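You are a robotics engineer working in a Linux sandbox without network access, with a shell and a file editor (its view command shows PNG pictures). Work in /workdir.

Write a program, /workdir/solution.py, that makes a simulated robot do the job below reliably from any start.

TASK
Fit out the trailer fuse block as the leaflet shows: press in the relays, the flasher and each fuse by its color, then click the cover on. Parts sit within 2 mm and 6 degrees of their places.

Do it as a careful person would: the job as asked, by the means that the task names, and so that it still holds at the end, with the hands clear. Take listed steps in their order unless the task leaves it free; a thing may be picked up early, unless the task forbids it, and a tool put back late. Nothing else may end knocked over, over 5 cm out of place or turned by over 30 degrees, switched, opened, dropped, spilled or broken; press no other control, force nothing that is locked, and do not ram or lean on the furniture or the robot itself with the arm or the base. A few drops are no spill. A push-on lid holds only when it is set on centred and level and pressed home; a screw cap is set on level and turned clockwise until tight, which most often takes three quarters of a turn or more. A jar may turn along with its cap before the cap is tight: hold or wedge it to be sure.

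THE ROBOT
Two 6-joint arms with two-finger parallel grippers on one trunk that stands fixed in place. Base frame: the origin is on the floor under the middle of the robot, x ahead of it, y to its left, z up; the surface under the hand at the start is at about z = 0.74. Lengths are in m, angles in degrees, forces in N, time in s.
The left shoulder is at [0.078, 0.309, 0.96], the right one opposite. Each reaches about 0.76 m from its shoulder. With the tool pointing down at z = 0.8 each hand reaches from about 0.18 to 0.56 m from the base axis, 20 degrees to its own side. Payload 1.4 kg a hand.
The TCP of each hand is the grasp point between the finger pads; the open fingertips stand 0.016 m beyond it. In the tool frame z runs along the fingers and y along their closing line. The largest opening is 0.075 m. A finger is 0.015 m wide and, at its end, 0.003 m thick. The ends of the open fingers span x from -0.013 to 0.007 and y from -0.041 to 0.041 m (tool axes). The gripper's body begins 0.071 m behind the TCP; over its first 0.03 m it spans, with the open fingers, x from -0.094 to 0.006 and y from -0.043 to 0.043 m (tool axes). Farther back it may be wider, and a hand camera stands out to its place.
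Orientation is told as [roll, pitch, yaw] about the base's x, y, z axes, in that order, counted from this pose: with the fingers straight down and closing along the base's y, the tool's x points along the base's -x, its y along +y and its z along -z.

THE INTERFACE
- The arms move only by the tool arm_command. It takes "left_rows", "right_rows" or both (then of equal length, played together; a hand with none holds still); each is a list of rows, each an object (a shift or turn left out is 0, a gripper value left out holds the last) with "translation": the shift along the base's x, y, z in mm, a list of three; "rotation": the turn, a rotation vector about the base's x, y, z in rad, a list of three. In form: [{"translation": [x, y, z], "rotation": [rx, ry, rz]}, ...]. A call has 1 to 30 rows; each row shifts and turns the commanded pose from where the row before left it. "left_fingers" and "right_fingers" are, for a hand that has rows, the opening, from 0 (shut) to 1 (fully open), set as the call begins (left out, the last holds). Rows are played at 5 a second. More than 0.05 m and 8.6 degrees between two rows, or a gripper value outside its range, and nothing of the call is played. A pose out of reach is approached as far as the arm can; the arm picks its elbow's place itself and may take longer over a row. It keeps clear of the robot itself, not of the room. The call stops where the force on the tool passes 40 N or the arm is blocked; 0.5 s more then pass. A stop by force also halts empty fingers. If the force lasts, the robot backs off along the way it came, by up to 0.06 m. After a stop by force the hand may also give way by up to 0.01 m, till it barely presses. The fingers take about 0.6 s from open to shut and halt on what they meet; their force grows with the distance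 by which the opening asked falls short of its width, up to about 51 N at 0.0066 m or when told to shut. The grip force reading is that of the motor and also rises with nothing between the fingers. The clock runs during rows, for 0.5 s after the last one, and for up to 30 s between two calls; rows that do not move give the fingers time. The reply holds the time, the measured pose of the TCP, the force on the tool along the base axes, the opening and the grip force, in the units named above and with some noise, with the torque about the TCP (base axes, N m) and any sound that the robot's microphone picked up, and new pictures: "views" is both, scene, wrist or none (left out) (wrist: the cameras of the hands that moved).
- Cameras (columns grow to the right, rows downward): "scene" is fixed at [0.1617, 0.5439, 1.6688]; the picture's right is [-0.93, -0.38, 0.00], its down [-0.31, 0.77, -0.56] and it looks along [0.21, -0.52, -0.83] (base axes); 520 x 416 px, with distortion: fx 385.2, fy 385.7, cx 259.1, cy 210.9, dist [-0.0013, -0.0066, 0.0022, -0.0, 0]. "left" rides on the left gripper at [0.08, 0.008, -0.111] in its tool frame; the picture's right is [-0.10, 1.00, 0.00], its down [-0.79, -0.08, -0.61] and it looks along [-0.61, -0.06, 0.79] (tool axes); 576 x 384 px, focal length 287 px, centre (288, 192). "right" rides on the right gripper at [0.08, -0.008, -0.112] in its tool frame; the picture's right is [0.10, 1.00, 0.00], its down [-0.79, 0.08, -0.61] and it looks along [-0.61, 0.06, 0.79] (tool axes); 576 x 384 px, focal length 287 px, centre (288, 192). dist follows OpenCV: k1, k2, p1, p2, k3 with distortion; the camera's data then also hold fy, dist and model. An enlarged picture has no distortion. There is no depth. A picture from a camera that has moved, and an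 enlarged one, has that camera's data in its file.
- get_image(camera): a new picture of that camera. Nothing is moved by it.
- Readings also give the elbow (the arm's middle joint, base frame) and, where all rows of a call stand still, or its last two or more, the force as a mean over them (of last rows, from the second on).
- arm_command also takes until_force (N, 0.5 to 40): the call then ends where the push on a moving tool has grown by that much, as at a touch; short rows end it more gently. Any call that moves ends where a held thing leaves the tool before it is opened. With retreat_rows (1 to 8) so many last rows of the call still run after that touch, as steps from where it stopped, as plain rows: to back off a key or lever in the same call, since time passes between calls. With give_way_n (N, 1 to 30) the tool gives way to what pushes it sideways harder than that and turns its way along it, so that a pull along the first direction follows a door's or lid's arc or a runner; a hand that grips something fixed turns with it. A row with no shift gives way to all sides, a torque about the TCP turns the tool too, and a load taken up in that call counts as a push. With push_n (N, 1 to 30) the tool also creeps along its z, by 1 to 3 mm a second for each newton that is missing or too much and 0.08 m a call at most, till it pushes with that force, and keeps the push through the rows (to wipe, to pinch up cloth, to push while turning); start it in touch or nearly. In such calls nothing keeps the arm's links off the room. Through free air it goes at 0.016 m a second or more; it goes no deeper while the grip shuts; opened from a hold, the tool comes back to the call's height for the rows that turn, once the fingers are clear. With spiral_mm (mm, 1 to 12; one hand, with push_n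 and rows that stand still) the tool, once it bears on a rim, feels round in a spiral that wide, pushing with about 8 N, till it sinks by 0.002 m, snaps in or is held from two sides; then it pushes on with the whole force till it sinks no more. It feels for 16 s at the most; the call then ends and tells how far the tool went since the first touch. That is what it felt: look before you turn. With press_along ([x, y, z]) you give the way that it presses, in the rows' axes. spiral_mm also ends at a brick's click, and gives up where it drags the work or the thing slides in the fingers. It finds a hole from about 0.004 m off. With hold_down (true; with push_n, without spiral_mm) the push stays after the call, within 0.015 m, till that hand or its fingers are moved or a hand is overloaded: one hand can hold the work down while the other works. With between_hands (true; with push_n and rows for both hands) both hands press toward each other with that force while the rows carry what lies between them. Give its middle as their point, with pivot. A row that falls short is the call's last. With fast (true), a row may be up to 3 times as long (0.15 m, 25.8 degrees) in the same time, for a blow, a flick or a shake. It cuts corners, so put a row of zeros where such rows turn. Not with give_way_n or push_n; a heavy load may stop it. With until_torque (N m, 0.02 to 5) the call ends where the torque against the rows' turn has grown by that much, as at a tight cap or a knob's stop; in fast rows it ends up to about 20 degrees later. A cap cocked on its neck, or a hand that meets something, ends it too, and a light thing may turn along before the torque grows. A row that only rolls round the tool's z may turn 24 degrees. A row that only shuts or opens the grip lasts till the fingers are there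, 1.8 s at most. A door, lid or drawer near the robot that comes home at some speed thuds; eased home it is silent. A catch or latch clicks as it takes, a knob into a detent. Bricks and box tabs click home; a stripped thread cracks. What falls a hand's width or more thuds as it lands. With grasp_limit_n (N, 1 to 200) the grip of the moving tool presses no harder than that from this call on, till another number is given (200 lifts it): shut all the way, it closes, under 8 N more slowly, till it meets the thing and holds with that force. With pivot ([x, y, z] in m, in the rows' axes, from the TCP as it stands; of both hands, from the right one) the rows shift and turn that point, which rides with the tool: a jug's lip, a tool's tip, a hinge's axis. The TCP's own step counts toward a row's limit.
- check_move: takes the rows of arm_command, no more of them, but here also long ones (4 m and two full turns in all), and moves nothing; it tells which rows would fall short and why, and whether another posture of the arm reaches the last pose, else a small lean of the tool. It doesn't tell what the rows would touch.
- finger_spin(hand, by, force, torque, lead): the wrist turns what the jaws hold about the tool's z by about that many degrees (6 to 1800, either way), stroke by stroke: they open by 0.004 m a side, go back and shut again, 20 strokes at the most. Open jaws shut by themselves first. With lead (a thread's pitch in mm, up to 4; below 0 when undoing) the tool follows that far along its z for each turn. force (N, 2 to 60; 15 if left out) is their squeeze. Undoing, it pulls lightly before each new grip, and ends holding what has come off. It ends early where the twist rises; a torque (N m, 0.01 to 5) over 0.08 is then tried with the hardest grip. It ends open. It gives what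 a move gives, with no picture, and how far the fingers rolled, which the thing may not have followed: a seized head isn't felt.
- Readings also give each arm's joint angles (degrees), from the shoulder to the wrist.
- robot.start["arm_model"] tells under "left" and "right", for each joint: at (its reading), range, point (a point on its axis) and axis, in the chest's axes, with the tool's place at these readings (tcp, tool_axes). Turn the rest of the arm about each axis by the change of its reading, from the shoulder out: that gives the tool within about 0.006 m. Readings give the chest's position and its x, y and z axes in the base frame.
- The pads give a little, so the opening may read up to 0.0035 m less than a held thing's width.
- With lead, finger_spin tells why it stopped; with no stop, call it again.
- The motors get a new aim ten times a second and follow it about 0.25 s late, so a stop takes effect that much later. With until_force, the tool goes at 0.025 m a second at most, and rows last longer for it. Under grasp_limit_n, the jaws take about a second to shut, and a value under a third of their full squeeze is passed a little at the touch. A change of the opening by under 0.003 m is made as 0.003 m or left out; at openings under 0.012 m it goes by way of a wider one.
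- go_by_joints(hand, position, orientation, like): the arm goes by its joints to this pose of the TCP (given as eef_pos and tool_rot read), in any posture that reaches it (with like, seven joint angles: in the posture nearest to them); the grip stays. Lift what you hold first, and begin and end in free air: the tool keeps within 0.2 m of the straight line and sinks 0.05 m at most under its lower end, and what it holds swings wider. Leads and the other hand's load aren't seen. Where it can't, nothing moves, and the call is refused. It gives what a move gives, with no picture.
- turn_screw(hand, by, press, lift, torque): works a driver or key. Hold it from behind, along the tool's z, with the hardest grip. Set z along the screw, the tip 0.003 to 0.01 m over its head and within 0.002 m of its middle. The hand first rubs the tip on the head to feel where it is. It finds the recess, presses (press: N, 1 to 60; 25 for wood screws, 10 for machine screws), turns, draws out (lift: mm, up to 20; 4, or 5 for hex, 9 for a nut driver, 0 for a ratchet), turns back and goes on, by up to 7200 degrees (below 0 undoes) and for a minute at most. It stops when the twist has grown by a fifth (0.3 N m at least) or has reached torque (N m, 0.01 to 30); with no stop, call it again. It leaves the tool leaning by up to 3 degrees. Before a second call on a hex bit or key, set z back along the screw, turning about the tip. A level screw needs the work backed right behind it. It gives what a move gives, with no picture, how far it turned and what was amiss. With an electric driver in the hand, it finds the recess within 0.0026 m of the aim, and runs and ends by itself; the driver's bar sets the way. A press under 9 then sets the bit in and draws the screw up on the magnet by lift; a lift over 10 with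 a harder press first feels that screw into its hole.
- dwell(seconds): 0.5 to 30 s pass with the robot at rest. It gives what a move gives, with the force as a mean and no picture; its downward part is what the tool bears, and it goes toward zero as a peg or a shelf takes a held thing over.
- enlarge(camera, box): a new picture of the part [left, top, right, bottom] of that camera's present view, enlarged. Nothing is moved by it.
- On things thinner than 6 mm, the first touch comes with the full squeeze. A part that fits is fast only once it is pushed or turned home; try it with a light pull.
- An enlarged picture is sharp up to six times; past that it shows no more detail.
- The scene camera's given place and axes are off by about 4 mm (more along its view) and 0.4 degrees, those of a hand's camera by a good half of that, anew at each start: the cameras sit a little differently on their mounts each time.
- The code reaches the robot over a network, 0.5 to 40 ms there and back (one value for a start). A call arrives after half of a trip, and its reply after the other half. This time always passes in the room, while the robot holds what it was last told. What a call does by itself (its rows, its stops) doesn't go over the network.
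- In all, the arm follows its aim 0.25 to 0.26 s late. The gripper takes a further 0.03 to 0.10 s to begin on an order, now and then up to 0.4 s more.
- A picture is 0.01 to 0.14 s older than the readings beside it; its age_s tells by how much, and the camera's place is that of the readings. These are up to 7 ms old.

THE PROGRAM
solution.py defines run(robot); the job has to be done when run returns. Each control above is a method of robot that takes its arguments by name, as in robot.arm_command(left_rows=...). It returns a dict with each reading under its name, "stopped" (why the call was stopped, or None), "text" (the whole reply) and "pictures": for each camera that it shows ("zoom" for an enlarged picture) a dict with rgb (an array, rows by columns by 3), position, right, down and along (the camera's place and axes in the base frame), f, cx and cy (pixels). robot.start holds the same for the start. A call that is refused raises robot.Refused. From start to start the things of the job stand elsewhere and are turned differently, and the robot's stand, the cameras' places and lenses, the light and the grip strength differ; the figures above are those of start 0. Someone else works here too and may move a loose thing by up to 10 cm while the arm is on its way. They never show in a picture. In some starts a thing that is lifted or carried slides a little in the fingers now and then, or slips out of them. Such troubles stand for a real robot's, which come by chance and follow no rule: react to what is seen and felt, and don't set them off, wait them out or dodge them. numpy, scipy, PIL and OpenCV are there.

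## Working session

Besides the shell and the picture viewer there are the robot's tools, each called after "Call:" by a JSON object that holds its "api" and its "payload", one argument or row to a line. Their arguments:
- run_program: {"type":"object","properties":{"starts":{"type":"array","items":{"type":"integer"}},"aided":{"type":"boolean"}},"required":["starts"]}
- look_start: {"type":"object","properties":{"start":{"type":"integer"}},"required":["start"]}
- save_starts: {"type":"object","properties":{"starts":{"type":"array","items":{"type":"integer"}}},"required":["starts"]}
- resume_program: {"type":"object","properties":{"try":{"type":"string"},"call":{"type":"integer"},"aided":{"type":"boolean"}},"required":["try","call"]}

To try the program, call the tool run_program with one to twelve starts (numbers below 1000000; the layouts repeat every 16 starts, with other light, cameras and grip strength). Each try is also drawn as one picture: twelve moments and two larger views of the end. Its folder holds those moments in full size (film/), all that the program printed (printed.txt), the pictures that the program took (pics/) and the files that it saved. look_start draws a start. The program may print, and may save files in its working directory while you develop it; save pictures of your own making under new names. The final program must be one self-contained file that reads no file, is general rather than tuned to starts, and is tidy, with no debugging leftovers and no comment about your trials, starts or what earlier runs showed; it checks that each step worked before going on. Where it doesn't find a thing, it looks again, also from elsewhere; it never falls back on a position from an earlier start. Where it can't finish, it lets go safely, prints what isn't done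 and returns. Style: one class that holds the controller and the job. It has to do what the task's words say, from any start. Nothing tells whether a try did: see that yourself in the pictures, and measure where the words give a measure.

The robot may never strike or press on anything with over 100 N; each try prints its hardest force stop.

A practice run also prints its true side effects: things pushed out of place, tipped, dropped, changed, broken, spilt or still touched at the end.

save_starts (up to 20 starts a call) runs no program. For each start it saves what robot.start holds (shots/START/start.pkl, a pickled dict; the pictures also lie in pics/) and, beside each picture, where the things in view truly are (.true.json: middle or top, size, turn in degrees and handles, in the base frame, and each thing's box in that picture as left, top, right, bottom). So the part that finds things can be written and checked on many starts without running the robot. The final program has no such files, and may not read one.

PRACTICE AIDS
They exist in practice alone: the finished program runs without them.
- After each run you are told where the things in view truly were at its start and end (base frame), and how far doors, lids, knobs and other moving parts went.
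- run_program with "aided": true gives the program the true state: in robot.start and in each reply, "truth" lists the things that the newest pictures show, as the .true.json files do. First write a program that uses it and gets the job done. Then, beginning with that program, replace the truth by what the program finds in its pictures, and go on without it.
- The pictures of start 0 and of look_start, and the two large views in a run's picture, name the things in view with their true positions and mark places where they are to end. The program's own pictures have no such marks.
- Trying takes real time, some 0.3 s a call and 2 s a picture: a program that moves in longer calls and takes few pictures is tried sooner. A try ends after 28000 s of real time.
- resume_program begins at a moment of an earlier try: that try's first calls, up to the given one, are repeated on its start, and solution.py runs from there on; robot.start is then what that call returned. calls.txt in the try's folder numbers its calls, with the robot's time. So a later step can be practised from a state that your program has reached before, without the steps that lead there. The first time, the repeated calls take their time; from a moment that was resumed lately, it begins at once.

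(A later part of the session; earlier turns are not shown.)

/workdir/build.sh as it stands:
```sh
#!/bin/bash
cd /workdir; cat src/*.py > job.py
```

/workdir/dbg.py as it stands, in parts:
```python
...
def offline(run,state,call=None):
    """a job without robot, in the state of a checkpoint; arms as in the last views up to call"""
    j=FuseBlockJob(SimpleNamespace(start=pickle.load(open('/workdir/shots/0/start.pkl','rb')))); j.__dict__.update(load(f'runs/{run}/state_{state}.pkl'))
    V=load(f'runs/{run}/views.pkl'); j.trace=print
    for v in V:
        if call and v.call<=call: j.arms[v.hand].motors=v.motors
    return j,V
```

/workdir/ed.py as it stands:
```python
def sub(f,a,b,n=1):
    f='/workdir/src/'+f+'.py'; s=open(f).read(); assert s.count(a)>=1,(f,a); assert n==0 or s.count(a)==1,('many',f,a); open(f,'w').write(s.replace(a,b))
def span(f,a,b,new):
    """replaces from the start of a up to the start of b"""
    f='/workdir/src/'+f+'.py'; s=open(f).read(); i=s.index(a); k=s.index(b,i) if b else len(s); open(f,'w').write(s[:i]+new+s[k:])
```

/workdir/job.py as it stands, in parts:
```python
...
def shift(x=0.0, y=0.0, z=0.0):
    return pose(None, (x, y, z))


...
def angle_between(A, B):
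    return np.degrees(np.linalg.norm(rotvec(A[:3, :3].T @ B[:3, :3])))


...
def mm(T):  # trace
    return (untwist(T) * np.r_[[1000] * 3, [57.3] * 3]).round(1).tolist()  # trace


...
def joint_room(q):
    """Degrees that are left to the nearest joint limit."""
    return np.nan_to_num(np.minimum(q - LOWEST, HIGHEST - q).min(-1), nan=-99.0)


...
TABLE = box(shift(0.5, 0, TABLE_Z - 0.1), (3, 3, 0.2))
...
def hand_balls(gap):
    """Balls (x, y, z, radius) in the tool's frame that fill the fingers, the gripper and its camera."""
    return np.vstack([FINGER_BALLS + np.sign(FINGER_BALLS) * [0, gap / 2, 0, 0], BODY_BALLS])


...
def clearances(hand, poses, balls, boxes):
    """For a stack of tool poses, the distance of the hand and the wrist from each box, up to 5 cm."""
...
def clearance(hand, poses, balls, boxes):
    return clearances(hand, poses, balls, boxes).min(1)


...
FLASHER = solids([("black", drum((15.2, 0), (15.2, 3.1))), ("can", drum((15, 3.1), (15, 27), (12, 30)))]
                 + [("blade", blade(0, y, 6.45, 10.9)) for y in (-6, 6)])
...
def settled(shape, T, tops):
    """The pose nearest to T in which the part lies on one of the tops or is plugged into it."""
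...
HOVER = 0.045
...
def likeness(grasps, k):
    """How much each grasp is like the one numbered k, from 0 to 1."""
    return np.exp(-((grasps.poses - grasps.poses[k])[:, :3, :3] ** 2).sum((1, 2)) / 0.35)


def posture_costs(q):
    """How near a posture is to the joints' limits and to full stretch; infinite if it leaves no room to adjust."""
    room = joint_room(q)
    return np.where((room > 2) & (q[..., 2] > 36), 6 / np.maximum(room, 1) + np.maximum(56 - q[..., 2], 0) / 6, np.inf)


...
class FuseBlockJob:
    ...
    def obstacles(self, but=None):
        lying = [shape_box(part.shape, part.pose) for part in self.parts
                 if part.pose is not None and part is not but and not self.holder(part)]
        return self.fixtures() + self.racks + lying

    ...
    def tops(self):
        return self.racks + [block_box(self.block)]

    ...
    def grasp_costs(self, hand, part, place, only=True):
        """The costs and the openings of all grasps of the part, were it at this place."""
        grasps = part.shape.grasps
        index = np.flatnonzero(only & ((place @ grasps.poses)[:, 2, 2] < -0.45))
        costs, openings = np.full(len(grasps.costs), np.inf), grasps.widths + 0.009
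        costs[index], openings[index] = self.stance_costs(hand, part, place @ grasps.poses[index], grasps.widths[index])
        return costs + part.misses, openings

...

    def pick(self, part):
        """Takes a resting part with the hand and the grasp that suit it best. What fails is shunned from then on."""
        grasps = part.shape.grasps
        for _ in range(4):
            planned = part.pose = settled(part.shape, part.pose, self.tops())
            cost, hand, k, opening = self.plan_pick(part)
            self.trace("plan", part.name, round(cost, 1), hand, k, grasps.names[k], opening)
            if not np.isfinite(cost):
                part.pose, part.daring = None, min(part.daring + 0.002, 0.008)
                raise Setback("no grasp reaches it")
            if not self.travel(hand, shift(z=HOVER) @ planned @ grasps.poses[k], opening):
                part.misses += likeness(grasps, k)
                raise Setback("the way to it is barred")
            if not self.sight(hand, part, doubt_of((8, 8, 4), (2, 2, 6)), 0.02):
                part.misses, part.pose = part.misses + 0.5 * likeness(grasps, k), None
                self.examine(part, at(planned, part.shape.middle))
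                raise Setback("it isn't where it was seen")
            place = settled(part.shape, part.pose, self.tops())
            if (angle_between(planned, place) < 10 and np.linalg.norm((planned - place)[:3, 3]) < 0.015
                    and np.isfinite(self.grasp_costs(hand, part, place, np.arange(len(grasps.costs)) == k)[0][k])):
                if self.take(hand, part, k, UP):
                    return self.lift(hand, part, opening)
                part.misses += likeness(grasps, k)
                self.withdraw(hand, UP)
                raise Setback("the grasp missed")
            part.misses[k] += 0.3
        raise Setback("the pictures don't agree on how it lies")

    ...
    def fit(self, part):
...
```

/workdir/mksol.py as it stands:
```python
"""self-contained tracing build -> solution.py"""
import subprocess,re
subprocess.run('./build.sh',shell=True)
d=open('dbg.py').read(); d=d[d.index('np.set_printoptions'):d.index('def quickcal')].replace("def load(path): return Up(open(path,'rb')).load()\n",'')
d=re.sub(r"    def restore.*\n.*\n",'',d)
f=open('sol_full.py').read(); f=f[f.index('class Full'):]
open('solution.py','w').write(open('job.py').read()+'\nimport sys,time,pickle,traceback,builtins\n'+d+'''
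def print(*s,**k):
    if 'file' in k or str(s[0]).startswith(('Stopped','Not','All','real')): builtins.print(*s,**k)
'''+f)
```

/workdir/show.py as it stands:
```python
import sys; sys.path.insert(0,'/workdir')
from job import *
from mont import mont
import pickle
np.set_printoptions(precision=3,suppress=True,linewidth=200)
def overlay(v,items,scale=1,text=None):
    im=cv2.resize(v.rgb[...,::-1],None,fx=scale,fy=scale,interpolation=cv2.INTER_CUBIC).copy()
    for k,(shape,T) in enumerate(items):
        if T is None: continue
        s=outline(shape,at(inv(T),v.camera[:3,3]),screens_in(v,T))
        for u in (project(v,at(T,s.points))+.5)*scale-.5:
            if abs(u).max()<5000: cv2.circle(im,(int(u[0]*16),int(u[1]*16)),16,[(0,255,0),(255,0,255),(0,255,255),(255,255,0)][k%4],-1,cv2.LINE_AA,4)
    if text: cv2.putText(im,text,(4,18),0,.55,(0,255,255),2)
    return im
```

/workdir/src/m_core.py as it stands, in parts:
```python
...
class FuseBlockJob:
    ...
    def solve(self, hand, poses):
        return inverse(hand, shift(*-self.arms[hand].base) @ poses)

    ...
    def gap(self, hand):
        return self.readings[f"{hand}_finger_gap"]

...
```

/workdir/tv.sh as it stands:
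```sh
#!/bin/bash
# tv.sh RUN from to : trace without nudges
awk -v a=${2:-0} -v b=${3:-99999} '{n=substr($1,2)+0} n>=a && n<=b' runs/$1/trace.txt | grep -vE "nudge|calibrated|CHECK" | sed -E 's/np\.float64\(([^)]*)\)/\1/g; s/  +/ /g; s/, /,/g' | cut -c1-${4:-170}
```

```bash
cd /workdir && ./tv.sh 028_start83 444 460 200 | grep -v nudge; echo; ./tv.sh 028_start84 620 636 200 | grep -v nudge; cat ov2.py t38.py
```

```text
#445 t685.5 sight green fuse right (0.61,[1.5,2.9,5.2,1.0,0.4,1.0])
#447 t686.3 sight green fuse right (0.67,[1.4,0.9,0.1,0.3,0.3,-0.0])
#448 t687.1 approach right 0.023 [-0.3 -0.5 0.9]
#449 t687.8 approach right 0.017 [-3. 0.5 -2.4]
#450 t688.5 approach right 0.017 [-1.3 2.5 0.8]
#451 t688.5 sight green fuse right (0.7,[0.2,-0.4,-0.8,-0.3,0.1,-0.1])
#452 t689.3 approach right 0.011 [1.2 3.1 5.3]
#453 t690.0 approach right 0.011 [-0.2 -1. -4.6]
#454 t690.7 approach right 0.006 [ 2.8 -4.2 -0. ]
#455 t691.5 approach right 0.006 [ 3.1 -2.5 0.6]
#456 t692.3 approach right 0 [-2.5 -0.1 -2.7]
#457 t693.0 approach right 0 [-1.2 -1.9 -1.2]
#458 t693.7 approach right 0 [ 1.1 -1.1 4.5]
#459 t695.3 SETBACK green fuse the right hand couldn't take it
#460 t695.3 hold left (0.78,[-0.4,0.0,15.1,0.1,0.6,0.3]) (0.79,[-0.3,0.1,14.9,0.3,0.8,0.4])
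#460 t695.3 meeting 1.9 (array([ 0.,10.,0.,8.,0.]),[300.0,120.0,840.0,-39.0,50.9,67.6])
#460 t695.3 travel left [0.3 0.12 0.84] ways 1 rows 5 spare 0.001 -0.001 True

#622 t685.8 sight blue fuse right (0.48,[4.6,5.7,3.9,0.8,0.4,-1.2])
#624 t687.3 sight blue fuse right (0.7,[-0.2,-0.8,0.5,0.0,0.1,0.3])
#625 t688.2 approach right 0.023 [-1.8 -1.1 1.2]
#626 t689.0 approach right 0.017 [-0. 0.8 2.8]
#627 t689.8 approach right 0.017 [-2.2 1.6 -1.7]
#628 t689.8 sight blue fuse right (0.7,[-0.2,0.5,-0.2,-0.1,0.0,-0.1])
#629 t690.6 approach right 0.011 [-0. 1.2 0.7]
#630 t691.3 approach right 0.006 [1.2 0.6 3. ]
#631 t692.2 approach right 0.006 [-0.4 -0.1 0.3]
#632 t692.9 approach right 0 [-0.8 -2.4 -3.8]
#633 t693.7 approach right 0 [0.6 0.4 3.8]
#634 t694.6 approach right 0 [-1.5 -0.2 -4. ]
#635 t696.1 SETBACK blue fuse the right hand couldn't take it
#636 t696.1 hold left (0.75,[-0.8,-0.0,16.3,-0.1,0.4,0.1]) (0.75,[-0.9,-0.0,16.3,-0.1,0.5,0.1])
#636 t696.1 meeting 2.1 (array([ 0.,10.,0.,8.,0.]),[345.0,120.0,840.0,-32.6,62.4,77.3])
#636 t696.1 travel left [0.345 0.12 0.84 ] ways 2 rows 8 spare 0.002 -0.010 True
#636 t696.1 travel right [ 0.24 -0.46 0.96] ways 1 rows 18 spare 0.018 0.022 True
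# ov2.py RUN cols scale call call ...
from dbg import *
from show import overlay,mont
import glob
d=glob.glob(f'runs/{sys.argv[1]}')[0]; V=load(d+'/views.pkl'); ims=[]
for a in sys.argv[4:]:
    lo,hi=map(int,(a+'-'+a).split('-')[:2])
    for v in V:
        if lo<=v.call<=hi:
            f=getattr(v,'fit',None); ims.append(overlay(v,[(v.shape,f.pose)] if f else [],1,'%d %s %s %s'%(v.call,v.hand[0],v.who,'%.2f'%f.rating if f else '')))
print(len(ims)); mont(ims,int(sys.argv[2]),float(sys.argv[3]))
# t38.py RUN name lo hi : truth of a part at each view
from dbg import *
V=load('runs/'+sys.argv[1]+'/views.pkl'); last=None
for v in V:
    if int(sys.argv[3])<=v.call<=int(sys.argv[4]):
        x=[(t['centre'],t['yaw'],t['tilt']) for t in v.truth if sys.argv[2] in t['name']]
        if len(sys.argv)>5: x=[a for a in x if np.linalg.norm(np.array(a[0])-v.tool[:3,3])<.07]
        if x!=last: print(v.call,v.who,x)
        last=x
```

```bash
cd /workdir && export OMP_NUM_THREADS=1; ./tv.sh 028_start81 548 567 200 | grep -v "nudge"; python3 ov2.py 028_start81 3 0.7 556-586; python3 t38.py 028_start81 fuse 556 586 near
```

```text
#549 t551.9 sight yellow fuse left (0.6,[0.0,-2.0,0.1,-1.4,0.0,0.5])
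#549 t551.9 fresh (0.61,[0.0,-1.9,0.2,-2.3,-0.0,0.6])
#551 t553.2 sight yellow fuse left (0.59,[1.2,-1.4,-0.1,-0.8,0.1,-0.1])
#552 t554.0 approach left 0.017 [ 2.9 -3. 1. ]
#553 t554.7 approach left 0.011 [-0.4 0.5 -1.7]
#554 t554.7 sight yellow fuse left (0.59,[-1.8,-1.0,2.4,-0.1,-0.1,-0.0])
#555 t555.5 approach left 0.005 [0.2 0.5 0.5]
#556 t556.3 approach left 0 [-0. 0.3 1.3]
#557 t557.4 shut left 0.0281 off [-0.1,-0.2,1.3,0.0,-0.1,-0.0]
#559 t559.6 rise 0.048 [ 0.1 1. -0.6] 0.0281
#560 t559.6 hold left (0.62,[-3.1,-0.1,14.8,0.1,-0.3,-0.5]) (0.64,[-3.2,-0.1,15.0,0.1,-0.6,-0.6])
#560 t559.6 meeting 1.6 (array([ 0.,20.,0.,8.,0.]),[480.0,120.0,840.0,-43.1,26.0,52.7])
#560 t559.6 travel left [0.48 0.12 0.84] ways 1 rows 10 spare 0.001 0.003 True
#562 t564.7 hold left (0.72,[-3.3,-0.1,15.1,0.1,0.0,-0.4]) (0.74,[-3.5,-0.1,15.4,0.0,-0.2,-0.5])
#562 t564.7 travel right [0.422 0.057 0.895] ways 1 rows 8 spare 0.008 0.022 True
#565 t568.8 sight yellow fuse right (0.63,[3.3,6.1,5.4,1.7,0.4,0.2])
#567 t569.6 sight yellow fuse right (0.69,[0.2,0.5,-0.0,-0.3,0.1,0.1])
7
560 check_hold [([0.306, 0.05, 0.791], 33.0, 89)]
562 check_hold [([0.488, 0.115, 0.836], 88.0, 50)]
565 sight [([0.489, 0.116, 0.836], 88.0, 50)]
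567 sight [([0.489, 0.116, 0.836], 89.0, 50)]
575 sight [([0.49, 0.116, 0.836], 89.0, 50)]
585 check_hold [([0.493, 0.123, 0.835], 89.0, 50)]
```

View /workdir/v/a.png

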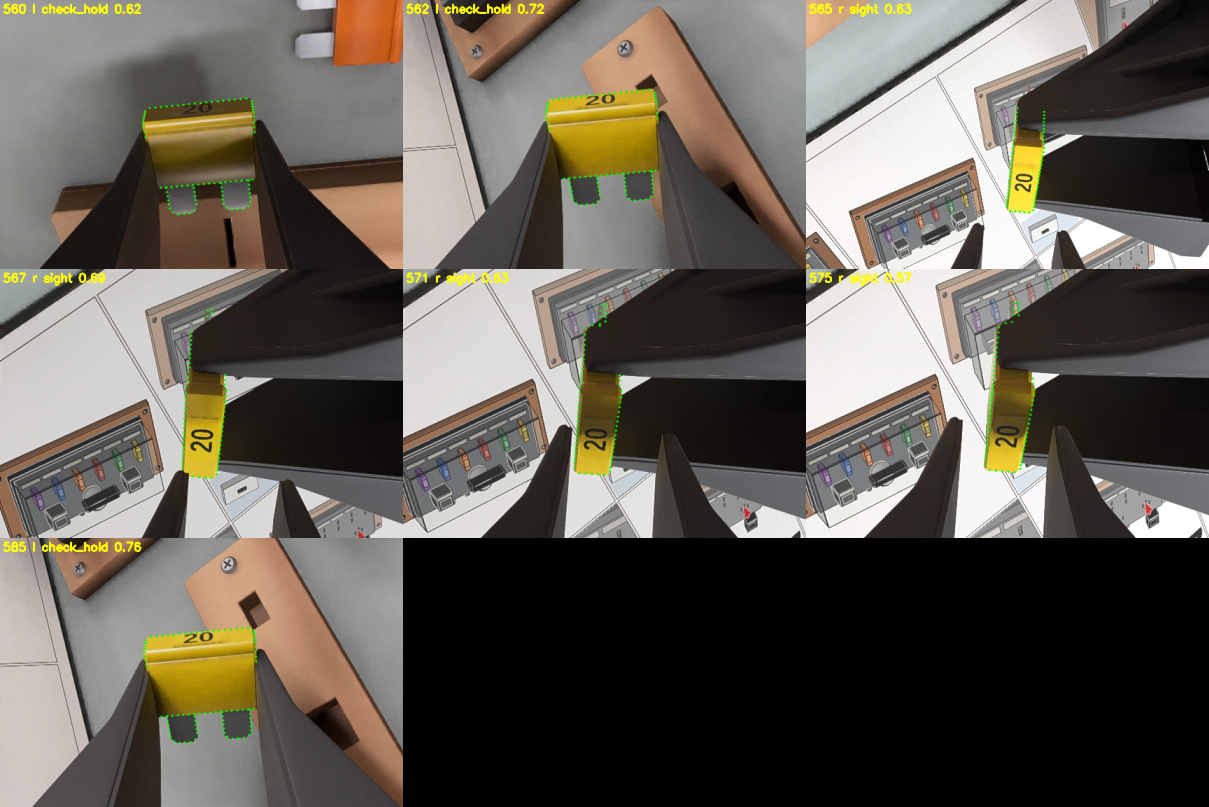

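```bash
cd /workdir && export OMP_NUM_THREADS=1; cat > t44.py <<'E'
from dbg import *
j,V=offline('028_start83','right',231)
part=j.parts[2]; g=part.shape.grasps
for call,hand,k in((236,'right',231),(239,'left',304),(242,'right',231),(245,'left',302),(266,'right',231)):
    v=[v for v in V if v.call==call][0]
    place=settled(FLASHER,v.fit.pose,j.tops()); T=(place@g.poses[k])[None]
    boxes=j.obstacles(but=part)
    print(call,hand,mm(place),posture_costs(j.solve(hand,T)),clearance(hand,shift(z=HOVER)@T,hand_balls(.039),boxes))
    for m in(.007,.0045,.0025): print('  ',(clearances(hand,T,hand_balls(.03+2*m),[TABLE]+boxes)[0]*1000).round(1))
print([t for t in v.truth if 'flasher' in t['name']])
E
python3 t44.py;  python3 ov2.py 028_start83 3 0.6 233-242
```

```text
236 right [480.7, -25.1, 755.1, 90.2, -1.6, -10.9] [3.5533] [0.0339]
   [ 2.3 50.  50.  50.  49.2 25.2 50.  14.9 50.   1.2  8.6 50.  50.  50.  50.  50.  50.  50.  50. ]
   [ 3.2 50.  50.  50.  49.2 25.2 50.  14.9 50.   1.1  8.6 50.  50.  50.  50.  50.  50.  50.  50. ]
   [ 3.9 50.  50.  50.  49.2 25.2 50.  14.9 50.   2.4  8.6 50.  50.  50.  50.  50.  50.  50.  50. ]
239 left [476.5, -22.8, 755.2, 90.1, -3.2, -9.7] [1.2222] [0.0315]
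   [ 3.9 50.  50.  50.  50.  50.  50.  50.  50.  -6.9 50.  50.  50.  50.  50.  50.  50.  50.  50. ]
   [ 4.3 50.  50.  50.  50.  50.  50.  50.  50.  -5.3 50.  50.  50.  50.  50.  50.  50.  50.  50. ]
   [ 4.7 50.  50.  50.  50.  50.  50.  50.  50.  -3.3 50.  50.  50.  50.  50.  50.  50.  50.  50. ]
242 right [481.0, -25.6, 755.1, 90.1, -2.6, -10.2] [2.7738] [0.0376]
   [ 2.7 50.  50.  50.  49.7 25.7 50.  18.6 50.   0.8  8.7 50.  50.  50.  50.  50.  50.  50.  50. ]
   [ 3.5 50.  50.  50.  49.7 25.7 50.  18.6 50.   1.   8.7 50.  50.  50.  50.  50.  50.  50.  50. ]
   [ 4.2 50.  50.  50.  49.7 25.7 50.  18.6 50.   2.5  8.7 50.  50.  50.  50.  50.  50.  50.  50. ]
245 left [475.9, -23.1, 755.1, 90.1, -2.4, -10.3] [0.8132] [0.0309]
   [ 3.3 50.  50.  50.  50.  50.  50.  50.  50.  -6.7 50.  50.  50.  50.  50.  50.  50.  50.  50. ]
   [ 3.7 50.  50.  50.  50.  50.  50.  50.  50.  -5.7 50.  50.  50.  50.  50.  50.  50.  50.  50. ]
   [ 4.  50.  50.  50.  50.  50.  50.  50.  50.  -3.8 50.  50.  50.  50.  50.  50.  50.  50.  50. ]
266 right [479.7, -26.2, 755.1, 90.1, -2.6, -10.0] [2.5178] [0.0391]
   [ 2.7 50.  50.  50.  49.8 25.8 50.  20.1 50.   0.7  8.4 50.  50.  50.  50.  50.  50.  50.  50. ]
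   [ 3.6 50.  50.  50.  49.8 25.8 50.  20.1 50.   0.1  8.4 50.  50.  50.  50.  50.  50.  50.  50. ]
   [ 4.2 50.  50.  50.  49.8 25.8 50.  20.1 50.   1.3  8.4 50.  50.  50.  50.  50.  50.  50.  50. ]
[{'name': 'flasher can', 'centre': [0.479, -0.034, 0.755], 'size': [0.031, 0.031, 0.041], 'yaw': -22.0, 'tilt': 91, 'foot_top_z': [0.738, 0.772]}]
4
```

View /workdir/v/a.png

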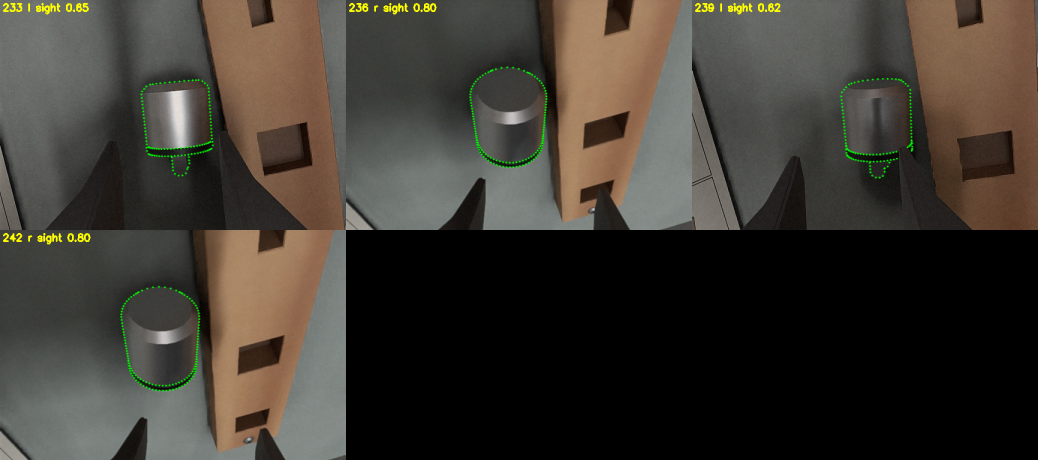

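```bash
cd /workdir && export OMP_NUM_THREADS=1 && python3 - <<'E'
from ed import *
sub('q_act','''            if (angle_between(planned, place) < 10 and np.linalg.norm((planned - place)[:3, 3]) < 0.015
                    and np.isfinite(self.grasp_costs(hand, part, place, np.arange(len(grasps.costs)) == k)[0][k])):
''','''            if (angle_between(planned, place) < 10 and np.linalg.norm((planned - place)[:3, 3]) < 0.015
                    and self.has_room(hand, part, place @ grasps.poses[k])):
''')
sub('q_act','''            part.misses[k] += 0.3
''','''            part.misses += 0.4 * likeness(grasps, k)
''')
sub('q_act','''    def pick(self, part):''','''    def has_room(self, hand, part, T):
        """Whether the hand, as open as it is, can just get to this pose round the part."""
        room = clearances(hand, T[None], hand_balls(self.gap(hand)), [TABLE] + self.obstacles(but=part))[0]
        return joint_room(self.solve(hand, T)) > 1 and room[0] > 0 and room[1:].min() > -0.0025 - part.daring

    def pick(self, part):''')
E
./build.sh; (python3 mock.py 1 5 9  & python3 mock.py 1 10 12; wait); python3 mksol.py; python3 -c "import solution"; rm -rf runs/028_start8*/pics; du -sh runs
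```

```text
5 | lef p8l m3 | rig p8l m3 | fla p6l m2 | red p4l m2 | gre p6l m2 | yel p6l m2 | pur p4l m2 | blu p4l m2 | ora p0r | cov p1r ['All parts are pressed in and the cover is on.'] sim 460 real 30
10 | lef p4l m2 | rig p10l m4 | fla p5l m2 | red p4l m2 | gre p4l m2 | yel p7l m2 | pur p4l m2 | blu p10r s4 p4l m2 | ora p10r s5 p5l m2 | cov p1r ['All parts are pressed in and the cover is on.'] sim 539 real 43
9 | lef p3r | rig p1r | fla p10r s4 p4l m2 | red p11l m2 | gre p6l m2 | yel p0r | pur p6l m2 | blu p7l m2 | ora p13r s8 p8l m2 | cov p2r ['All parts are pressed in and the cover is on.'] sim 450 real 21
12 | lef p4l m2 | rig p15l m2 | fla p9l m2 | red p2r | gre p9l m2 | yel p12l minf s4 p4l m2 | pur p14l minf s4 p4l m2 | blu p4l m2 | ora p8l m2 | cov p1r ['All parts are pressed in and the cover is on.'] sim 512 real 53
3.7G	runs
```

Call:
{"api": "run_program", "payload": {
  "starts": [85,89,90,92],
  "aided": true
}}

```text
start 85: the program ran to its end; ended at 1063 s after 993 calls; force stops 1, the hardest at 40 N; side effects: none; picture: runs/029_start85/film.png
truly, at the start (base frame, m): maxi fuse middle [0.289, 0.106, 0.744], turned 0.0 degrees; maxi fuse middle [0.365, 0.227, 0.744], turned -142.0 degrees; maxi fuse middle [0.384, -0.112, 0.744], turned 73.0 degrees; maxi fuse middle [0.428, 0.125, 0.744], turned -14.0 degrees; maxi fuse middle [0.305, 0.205, 0.744], turned -102.0 degrees; maxi fuse middle [0.383, 0.005, 0.763], turned -85.0 degrees; cube relay middle [0.469, 0.228, 0.754], turned -165.0 degrees; cube relay middle [0.584, 0.11, 0.754], turned -156.0 degrees; flasher can middle [0.533, 0.024, 0.755], turned -105.0 degrees; fuse cover middle [0.422, -0.45, 0.776], turned -18.0 degrees
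truly, at the end (base frame, m): maxi fuse middle [0.477, -0.095, 0.781], turned 90.0 degrees; maxi fuse middle [0.477, -0.129, 0.781], turned 90.0 degrees; maxi fuse middle [0.477, -0.163, 0.781], turned 90.0 degrees; maxi fuse middle [0.477, -0.197, 0.781], turned 90.0 degrees; maxi fuse middle [0.477, -0.231, 0.781], turned 90.0 degrees; maxi fuse middle [0.477, -0.265, 0.781], turned -90.0 degrees; cube relay middle [0.525, -0.115, 0.784], turned -91.0 degrees; cube relay middle [0.525, -0.245, 0.784], turned -89.0 degrees; flasher can middle [0.525, -0.18, 0.786], turned -92.0 degrees; fuse cover middle [0.5, -0.18, 0.8], turned 90.0 degrees
All parts are pressed in and the cover is on.
real 1609 s

start 89: the program ran to its end; ended at 882 s after 875 calls; force stops 0; side effects: none; picture: runs/029_start89/film.png
truly, at the start (base frame, m): maxi fuse middle [0.527, -0.13, 0.744], turned 175.0 degrees; maxi fuse middle [0.536, 0.107, 0.744], turned 149.0 degrees; maxi fuse middle [0.465, -0.135, 0.763], turned -90.0 degrees; maxi fuse middle [0.384, -0.008, 0.744], turned 159.0 degrees; maxi fuse middle [0.525, 0.039, 0.744], turned 79.0 degrees; maxi fuse middle [0.403, -0.213, 0.744], turned -63.0 degrees; cube relay middle [0.585, 0.047, 0.765], turned -90.0 degrees; cube relay middle [0.585, -0.015, 0.765], turned -90.0 degrees; flasher can middle [0.422, -0.314, 0.755], turned -129.0 degrees; fuse cover middle [0.541, -0.548, 0.776], turned 42.0 degrees
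truly, at the end (base frame, m): maxi fuse middle [0.576, -0.195, 0.782], turned 90.0 degrees; maxi fuse middle [0.577, -0.229, 0.781], turned 90.0 degrees; maxi fuse middle [0.577, -0.263, 0.781], turned -90.0 degrees; maxi fuse middle [0.577, -0.297, 0.781], turned 90.0 degrees; maxi fuse middle [0.577, -0.331, 0.781], turned 90.0 degrees; maxi fuse middle [0.577, -0.365, 0.781], turned 90.0 degrees; cube relay middle [0.624, -0.345, 0.784], turned -89.0 degrees; cube relay middle [0.625, -0.215, 0.784], turned -91.0 degrees; flasher can middle [0.625, -0.28, 0.786], turned 89.0 degrees; fuse cover middle [0.6, -0.28, 0.8], turned 90.0 degrees
All parts are pressed in and the cover is on.
real 1317 s

start 90: the program ran to its end; ended at 945 s after 911 calls; force stops 0; side effects: none; picture: runs/029_start90/film.png
truly, at the start (base frame, m): maxi fuse middle [0.303, -0.017, 0.744], turned -140.0 degrees; maxi fuse middle [0.307, 0.217, 0.744], turned -37.0 degrees; maxi fuse middle [0.287, -0.152, 0.744], turned -10.0 degrees; maxi fuse middle [0.308, 0.045, 0.744], turned -44.0 degrees; maxi fuse middle [0.287, 0.139, 0.744], turned 174.0 degrees; maxi fuse middle [0.384, -0.215, 0.744], turned -39.0 degrees; cube relay middle [0.542, 0.206, 0.754], turned -21.0 degrees; cube relay middle [0.573, 0.084, 0.754], turned 7.0 degrees; flasher can middle [0.304, -0.218, 0.755], turned -5.0 degrees; fuse cover middle [0.429, -0.573, 0.776], turned -162.0 degrees; fuse leaflet middle [0.728, 0.089, 0.873], turned -90.0 degrees
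truly, at the end (base frame, m): maxi fuse middle [0.477, -0.095, 0.781], turned 90.0 degrees; maxi fuse middle [0.477, -0.129, 0.781], turned 90.0 degrees; maxi fuse middle [0.478, -0.163, 0.781], turned 90.0 degrees; maxi fuse middle [0.477, -0.197, 0.781], turned 90.0 degrees; maxi fuse middle [0.477, -0.231, 0.781], turned 90.0 degrees; maxi fuse middle [0.477, -0.265, 0.781], turned 90.0 degrees; cube relay middle [0.525, -0.115, 0.784], turned -89.0 degrees; cube relay middle [0.525, -0.245, 0.784], turned -90.0 degrees; flasher can middle [0.525, -0.18, 0.786], turned 92.0 degrees; fuse cover middle [0.5, -0.18, 0.8], turned -90.0 degrees
All parts are pressed in and the cover is on.
real 1469 s

start 92: the program ran to its end; ended at 602 s after 488 calls; force stops 0; side effects: none; picture: runs/029_start92/film.png
truly, at the start (base frame, m): maxi fuse middle [0.265, 0.091, 0.763], turned -90.0 degrees; maxi fuse middle [0.199, 0.248, 0.744], turned 85.0 degrees; maxi fuse middle [0.213, -0.059, 0.744], turned -142.0 degrees; maxi fuse middle [0.191, 0.175, 0.744], turned 125.0 degrees; maxi fuse middle [0.268, 0.32, 0.744], turned 34.0 degrees; maxi fuse middle [0.196, 0.059, 0.744], turned -35.0 degrees; cube relay middle [0.326, 0.291, 0.754], turned -120.0 degrees; cube relay middle [0.345, 0.187, 0.758], turned 138.0 degrees; flasher can middle [0.309, -0.008, 0.755], turned 86.0 degrees; fuse cover middle [0.437, -0.429, 0.776], turned -96.0 degrees; fuse leaflet middle [0.659, 0.11, 0.873], turned -93.0 degrees
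truly, at the end (base frame, m): maxi fuse middle [0.265, 0.091, 0.763], turned -90.0 degrees; maxi fuse middle [0.199, 0.248, 0.744], turned 85.0 degrees; maxi fuse middle [0.377, -0.113, 0.781], turned 90.0 degrees; maxi fuse middle [0.191, 0.175, 0.744], turned 125.0 degrees; maxi fuse middle [0.268, 0.32, 0.744], turned 34.0 degrees; maxi fuse middle [0.196, 0.059, 0.744], turned -35.0 degrees; cube relay middle [0.425, -0.195, 0.784], turned -89.0 degrees; cube relay middle [0.426, -0.065, 0.784], turned -89.0 degrees; flasher can middle [0.425, -0.13, 0.786], turned 89.0 degrees; fuse cover middle [0.437, -0.429, 0.776], turned -96.0 degrees; motor leaflet middle [0.616, -0.35, 0.873], turned 90.0 degrees; fuse leaflet middle [0.659, 0.11, 0.873], turned -93.0 degrees
Stopped: the green fuse could not be fitted.
Not fitted: green fuse, yellow fuse, purple fuse, blue fuse, orange fuse, cover.
real 896 s
```

```bash
cd /workdir && python3 sm.py 029 | cut -c1-420; ./tv.sh 029_start92 355 440 170 | grep -v "nudge\|approach" | head -70
```

```text
029_start85
   cal #42 59s:
   benc #103 94s: I I I I I I I I i i I i I
   left #189 87s: P8l gl2 M3 gr1 e(5,2,2) E *snap
   righ #255 73s: P8l gl1 M2 gr1 E *snap
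   flas #344 92s: P5l gl1 M2 [#289 the right hand couldn'] M2 gr2 E *snap
   red #409 65s: P5l gl2 M1 gr1 E *snap
   gree #472 59s: P5l gl1 M1 gr1 E *snap
   yell #537 58s: P3l gl1 M1 gr1 E *snap
   purp #803 300s: P0r gr1 [#556 it is wedged fast] P0r gr0 [#576 it is wedged fast] P0r gr1 [#605 it is wedged fast] P0r i [#610 it isn't where it was ] I P6l [#633 the grasp missed] P6l [#648 the grasp missed] P7l [#663 the grasp missed] P9l [#676 the grasp missed] P9l [#691 the grasp missed] P10l [#706 the grasp missed] P11l [#727 the grasp missed] P13l <#730 stop stopped in row 1 (left hand): > [
   blue #882 74s: P3l [#816 the grasp missed] P4l gl0 M1 gr1 E *snap
   oran #946 58s: P3l gl1 M1 gr1 E *snap
   cove #991 37s: P0r gr0 E *snap
029_start89
   cal #42 54s:
   benc #97 85s: I I I I I I I I I I
   left #184 65s: P0r gr1 e(6,3,0) e(5,-1,0) E *snap <#174 stop stopped in row 2 (right hand):> <#176 stop stopped in row 5 (right hand):>
   righ #241 51s: P2r gr3 E <#227 stop stopped in row 2 (right hand):> <#229 stop stopped in row 4 (right hand):> *snap <#231 stop stopped in row 5 (right hand):> <#233 stop stopped in row 5 (right hand):>
   flas #355 120s: P10r gr1 S5 P3l gl1 M1 gr2 e(3,0,0) E *snap
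   red #398 34s: P0r gr1 E *snap
   gree #478 72s: P5l P6l gl2 M1 gr1 e(6,2,2) E *snap
   yell #593 126s: P11r [#492 the grasp missed] P12l [#499 the grasp missed] P13r [#513 the grasp missed] P13l gl1 M1 gr1 e(8,1,-1) E *snap
   purp #681 99s: P13r gr1 S8 P8l gl1 M1 gr1 E *snap
   blue #760 72s: P7l gl2 M1 [#702 the right hand couldn'] M3 gr2 E *snap
   oran #825 62s: P5l gl2 M1 gr1 E *snap
   cove #873 37s: P1r gr2 E *snap
029_start90
   cal #42 57s:
   benc #95 79s: I I I I I I I I i I I
   left #161 68s: P4l gl1 M2 gr1 E *snap
   righ #233 71s: P9l gl1 M3 gr1 E *snap
   flas #329 120s: P9r gr1 S3 P3l gl0 M1 gr1 E *snap
   red #407 75s: P7l gl1 M1 gr1 e(-0,0,-1) E *snap
   gree #502 77s: P3l gl1 M1 gr1 e(4,2,-1) e(8,5,0) E *snap
   yell #583 80s: P3l gl1 M1 gr1 e(2,2,-1) E *snap
   purp #688 104s: P10r gr0 S4 P4l gl2 M1 gr1 e(0,-0,-1) E *snap
   blue #784 101s: P10l gl2 Minf S3 P3l gl1 M1 gr0 E *snap
   oran #850 63s: P4l gl1 M2 gr1 E *snap
   cove #909 43s: P0r gr0 E *snap
029_start92
   cal #42 54s:
   benc #114 94s: I I I I i I i i I i i i i i i i I I
   left #210 110s: P10l P17l gl1 Minf S4 P4l gl1 M2 gr1 E *snap
   righ #276 74s: P4l gl2 M1 gr1 E *snap
   flas #344 78s: P5l gl1 M1 gr1 E *snap
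   red #437 102s: P11l gl1 Minf S3 P3l gl0 M1 gr1 E *snap
    P9l <#438 stop None ["left hand out of reach,> [#438 the way to it is barre] P10l <#440 stop None ["left hand out of reach,> [#440 the way to it is barre] P11l <#442 stop None ["left hand out of reach,> [#442 the way to it is barre] P12l <#444 stop None ["left hand out of reach,> [#444 the way to it is barre] P13l <#446 stop None ["left hand out of reach,> [#446 the way to it is barre] P14l <#448
#355 t423.4 shut left 0.0283 off [0.8,-1.1,-0.3,-0.1,0.3,0.1]
#357 t425.6 rise 0.0447 [ 0.5 1.2 -1. ] 0.0283
#358 t425.6 hold left (0.72,[0.1,-0.0,16.4,-0.1,-0.1,0.1]) (0.71,[0.1,-0.0,16.4,-0.1,-0.2,0.1])
#358 t425.6 meeting inf False
#358 t425.6 staging 3.900033862973798 [330.9,267.1,744.3,0.0,127.3,127.3]
#358 t425.6 travel left [0.331 0.279 0.803] ways 1 rows 11 spare 0.002 0.001 True
#360 t433.4 hold left (0.74,[0.1,0.0,16.3,-0.1,-0.2,0.0]) (0.74,[0.1,0.0,16.3,-0.1,-0.4,-0.0])
#362 t435.4 lower 0.01 0.009
#363 t436.3 lower 0.007 0.0063
#364 t437.0 lower 0.004 0.0055
#365 t437.8 lower 0.001 0.0017
#366 t438.5 lower -0.002 -0.0021
#367 t439.3 lower -0.005 -0.0054
#368 t440.1 lower -0.008 -0.0067
#369 t440.8 lower -0.011 -0.0067
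#373 t444.6 plan red fuse 3.7 left 79 [ 90. -90. -3. 7. 0.] 0.0431
#373 t444.6 travel left [0.331 0.275 0.803] ways 2 rows 29 spare 0.010 -0.003 True
#376 t454.6 sight red fuse left (0.59,[-0.8,-5.7,-1.5,-1.5,-0.1,0.7])
#376 t454.6 fresh (0.58,[-0.8,-5.4,-1.2,-2.2,-0.1,0.7])
#378 t456.0 sight red fuse left (0.6,[-0.4,0.3,-0.6,-0.6,-0.2,-0.1])
#381 t457.8 sight red fuse left (0.58,[-0.1,0.1,-0.3,-0.1,0.0,-0.1])
#384 t460.7 shut left 0.0281 off [-0.4,0.4,-0.2,-0.2,-0.2,-0.5]
#386 t462.8 rise 0.0435 [-0.3 -0.2 -1.2] 0.0281
#387 t462.8 hold left (0.73,[-1.1,0.0,16.1,0.2,-0.6,-0.4]) (0.74,[-1.1,0.0,16.2,0.3,-0.8,-0.5])
#387 t462.8 meeting 1.6 (array([ 0.,20.,0.,8.,0.]),[480.0,120.0,840.0,-43.1,26.0,52.7])
#387 t462.8 travel left [0.48 0.12 0.84] ways 2 rows 24 spare 0.012 -0.004 True
#389 t470.4 hold left (0.77,[-1.3,-0.1,16.4,-0.0,0.0,-0.6]) (0.78,[-1.5,-0.1,16.6,-0.1,-0.1,-0.7])
#389 t470.4 travel right [0.417 0.056 0.888] ways 2 rows 11 spare 0.004 0.022 True
#392 t475.1 sight red fuse right (0.48,[5.0,6.7,4.6,3.0,0.6,-0.5])
#394 t476.1 sight red fuse right (0.63,[-0.5,-0.7,0.1,-0.8,0.2,0.1])
#397 t477.8 sight red fuse right (0.54,[0.0,-0.2,-0.3,0.7,0.0,0.1])
#404 t483.6 shut right 0.0082 off [-1.0,0.9,-0.2,-0.1,-0.3,-0.1]
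#409 t487.5 hold right (0.42,[-0.4,-0.6,16.9,0.5,0.5,-0.5]) (0.47,[-2.1,-0.5,19.7,0.8,-3.8,-0.8])
#409 t487.5 seating [0.1 inf] [0.0229 0. ]
#409 t487.5 travel right [ 0.366 -0.11 0.848] ways 3 rows 12 spare 0.002 0.020 True
#409 t487.5 travel left [0.24 0.46 0.96] ways 1 rows 11 spare 0.017 0.021 True
#412 t494.8 marks 1 (206,90) 207
#412 t494.8 seat [-0.3,0.2,-0.8,0.0,0.4,0.1]
#413 t494.8 hold right None None
#416 t497.3 pins 0.014 [-1.3 0. 15.2]
#417 t497.3 marks 1 (193,79) 196
#417 t497.3 seat [0.2,0.1,0.2,0.0,0.1,-0.0]
#418 t498.1 pins 0.009 [-0.4 -0.3 8.6]
#419 t498.9 pins 0.005 [1.3 0.8 5.8]
#420 t498.9 marks 1 (180,73) 183
#420 t498.9 seat [0.6,-0.7,0.1,-0.1,-0.0,-0.0]
#421 t499.7 pins 0.002 [0.9 0.4 3.1]
#422 t500.5 pins -0.001 [ 0. -0.3 -0.9]
#423 t501.2 pins -0.004 [ 0.6 0.6 -1.5]
#424 t502.2 push 4 0.0 [0.7 0.5 5.5] 0.0082 False
#425 t503.1 push 7 0.0 [0.9 0.4 9.4] 0.0082 False
#426 t503.1 marks 1 (169,67) 172
#426 t503.1 seat [-0.9,0.0,-1.0,-0.1,0.2,-0.1]
#427 t503.1 hold right None None
#427 t503.1 entered? [-0.4 0.4 -6. ]
#428 t504.4 push 10 0 [-0.1 -1.1 12.3] 0.0082 False
#429 t505.3 ['heard: snap']
#429 t505.3 push 13 0 [ 1.5 -0.3 14.8] 0.0082 True
#430 t506.3 push 16 0.0 [-0.5 -0.8 20.3] 0.0082 True
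#434 t510.3 travel right [ 0.335 -0.109 0.844] ways 1 rows 1 spare 0.009 0.022 True
#436 t511.6 marks 1 (204,80) 204
#436 t511.6 seat [1.1,0.4,2.2,0.2,-0.2,0.1]
#437 t511.6 seated? red fuse (0.8,[-0.3,-0.0,0.3,-0.4,-0.8,-0.0])
#437 t511.6 plan green fuse 9.5 left 75 [ 90. -110. 2. 7. 8.] 0.0431
#437 t511.6 travel left [0.2 0.256 0.807] ways 1 rows 7 spare 0.002 -0.002 True
#438 t516.3 SETBACK green fuse the way to it is barred
#438 t516.3 plan green fuse 10.5 left 75 [ 90. -110. 2. 7. 8.] 0.0431
#438 t516.3 travel left [0.2 0.256 0.807] ways 1 rows 1 spare 0.002 -0.002 True
#440 t519.9 SETBACK green fuse the way to it is barred
#440 t519.9 plan green fuse 11.5 left 75 [ 90. -110. 2. 7. 8.] 0.0431
```

```bash
cd /workdir && grep "stopped" runs/029_start92/trace.txt | cut -c1-420 | sed -n '1,3p;20,22p'; grep -n "plan green" runs/029_start92/trace.txt | cut -c1-100 | tail -12; tail -5 runs/029_start92/trace.txt | cut -c1-200; grep -h "robot's body\|would meet" runs/*/trace.txt | cut -c1-260 | sed 's/^#[0-9]* t[0-9.]*//' | sort | uniq -c | sort -rn | head; sed -n 436,442p runs/029_start92/calls.txt | cut -c1-200
```

```text
#438 t516.3 stopped left None ["left hand out of reach, approached as far as the arm can: row 10 (row 10: the arm would meet the robot's body; short by 0.004 m and 1.0 degrees)"]
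#440 t519.9 stopped left None ["left hand out of reach, approached as far as the arm can: row 1 (row 1: the arm would meet the robot's body; short by 0.008 m and 2.0 degrees)"]
#442 t523.4 stopped left None ["left hand out of reach, approached as far as the arm can: row 1 (row 1: the arm would meet the robot's body; short by 0.009 m and 2.0 degrees)"]
#476 t581.0 stopped left None ["left hand out of reach, approached as far as the arm can: row 1 (row 1: the arm would meet the robot's body; short by 0.006 m and 2.0 degrees)"]
#478 t584.4 stopped left None ["left hand out of reach, approached as far as the arm can: row 1 (row 1: the arm would meet the robot's body; short by 0.006 m and 2.0 degrees)"]
#480 t587.8 stopped left None ["left hand out of reach, approached as far as the arm can: row 1 (row 1: the arm would meet the robot's body; short by 0.006 m and 2.0 degrees)"]
555:#460 t553.8 plan green fuse 21.5 left 75 [  90. -110.    2.    7.    8.] 0.0431
559:#462 t557.1 plan green fuse 22.5 left 75 [  90. -110.    2.    7.    8.] 0.0431
563:#464 t560.6 plan green fuse 23.5 left 75 [  90. -110.    2.    7.    8.] 0.0431
567:#466 t564.0 plan green fuse 24.5 left 75 [  90. -110.    2.    7.    8.] 0.0431
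571:#468 t567.3 plan green fuse 25.5 left 75 [  90. -110.    2.    7.    8.] 0.0431
575:#470 t570.8 plan green fuse 26.5 left 75 [  90. -110.    2.    7.    8.] 0.0431
579:#472 t574.2 plan green fuse 27.5 left 75 [  90. -110.    2.    7.    8.] 0.0431
583:#474 t577.6 plan green fuse 28.5 left 75 [  90. -110.    2.    7.    8.] 0.0431
587:#476 t581.0 plan green fuse 29.5 left 75 [  90. -110.    2.    7.    8.] 0.0431
591:#478 t584.4 plan green fuse 30.5 left 75 [  90. -110.    2.    7.    8.] 0.0431
595:#480 t587.8 plan green fuse 31.5 left 75 [  90. -110.    2.    7.    8.] 0.0431
599:#482 t591.2 plan green fuse 32.5 left 75 [  90. -110.    2.    7.    8.] 0.0431
#482 t591.2 travel left [0.2   0.256 0.807] ways 1 rows 1 spare 0.002 -0.002 True
#484 t594.6 stopped left None ["left hand out of reach, approached as far as the arm can: row 1 (row 1: the arm would meet the robot's body; short by 0.005 m and 2.0 degrees)"]
#484 t594.6 SETBACK green fuse the way to it is barred
#484 t594.6 travel left [0.29 0.3  0.95] ways 1 rows 12 spare 0.006 0.001 True
#486 t599.1 travel right [ 0.29 -0.3   0.95] ways 1 rows 6 spare 0.018 0.022 True
      5  stopped left None ["left hand out of reach, approached as far as the arm can: row 1 (row 1: the arm would meet the robot's body; short by 0.008 m and 1.0 degrees)"]
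      5  stopped left None ["left hand out of reach, approached as far as the arm can: row 1 (row 1: the arm would meet the robot's body; short by 0.006 m and 2.0 degrees)"]
      5  stopped left None ["left hand out of reach, approached as far as the arm can: row 1 (row 1: the arm would meet the robot's body; short by 0.005 m and 2.0 degrees)"]
      4  stopped left None ["left hand out of reach, approached as far as the arm can: row 1 (row 1: the arm would meet the robot's body; short by 0.007 m and 1.0 degrees)"]
      2  stopped left None ["left hand out of reach, approached as far as the arm can: row 1 (row 1: the arm would meet the robot's body; short by 0.008 m and 2.0 degrees)"]
      1  stopped left None ["left hand out of reach, approached as far as the arm can: row 10 (row 10: the arm would meet the robot's body; short by 0.004 m and 1.0 degrees)"]
      1  stopped left None ["left hand out of reach, approached as far as the arm can: row 1 (row 1: the arm would meet the robot's body; short by 0.009 m and 2.0 degrees)"]
      1  stopped left None ["left hand out of reach, approached as far as the arm can: row 1 (row 1: the arm would meet the robot's body; short by 0.007 m and 2.0 degrees)"]
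436 511.7 s enlarge
437 511.8 s enlarge
438 516.3 s arm_command
439 519.0 s go_by_joints
440 519.9 s arm_command
441 522.6 s go_by_joints
442 523.4 s arm_command
```

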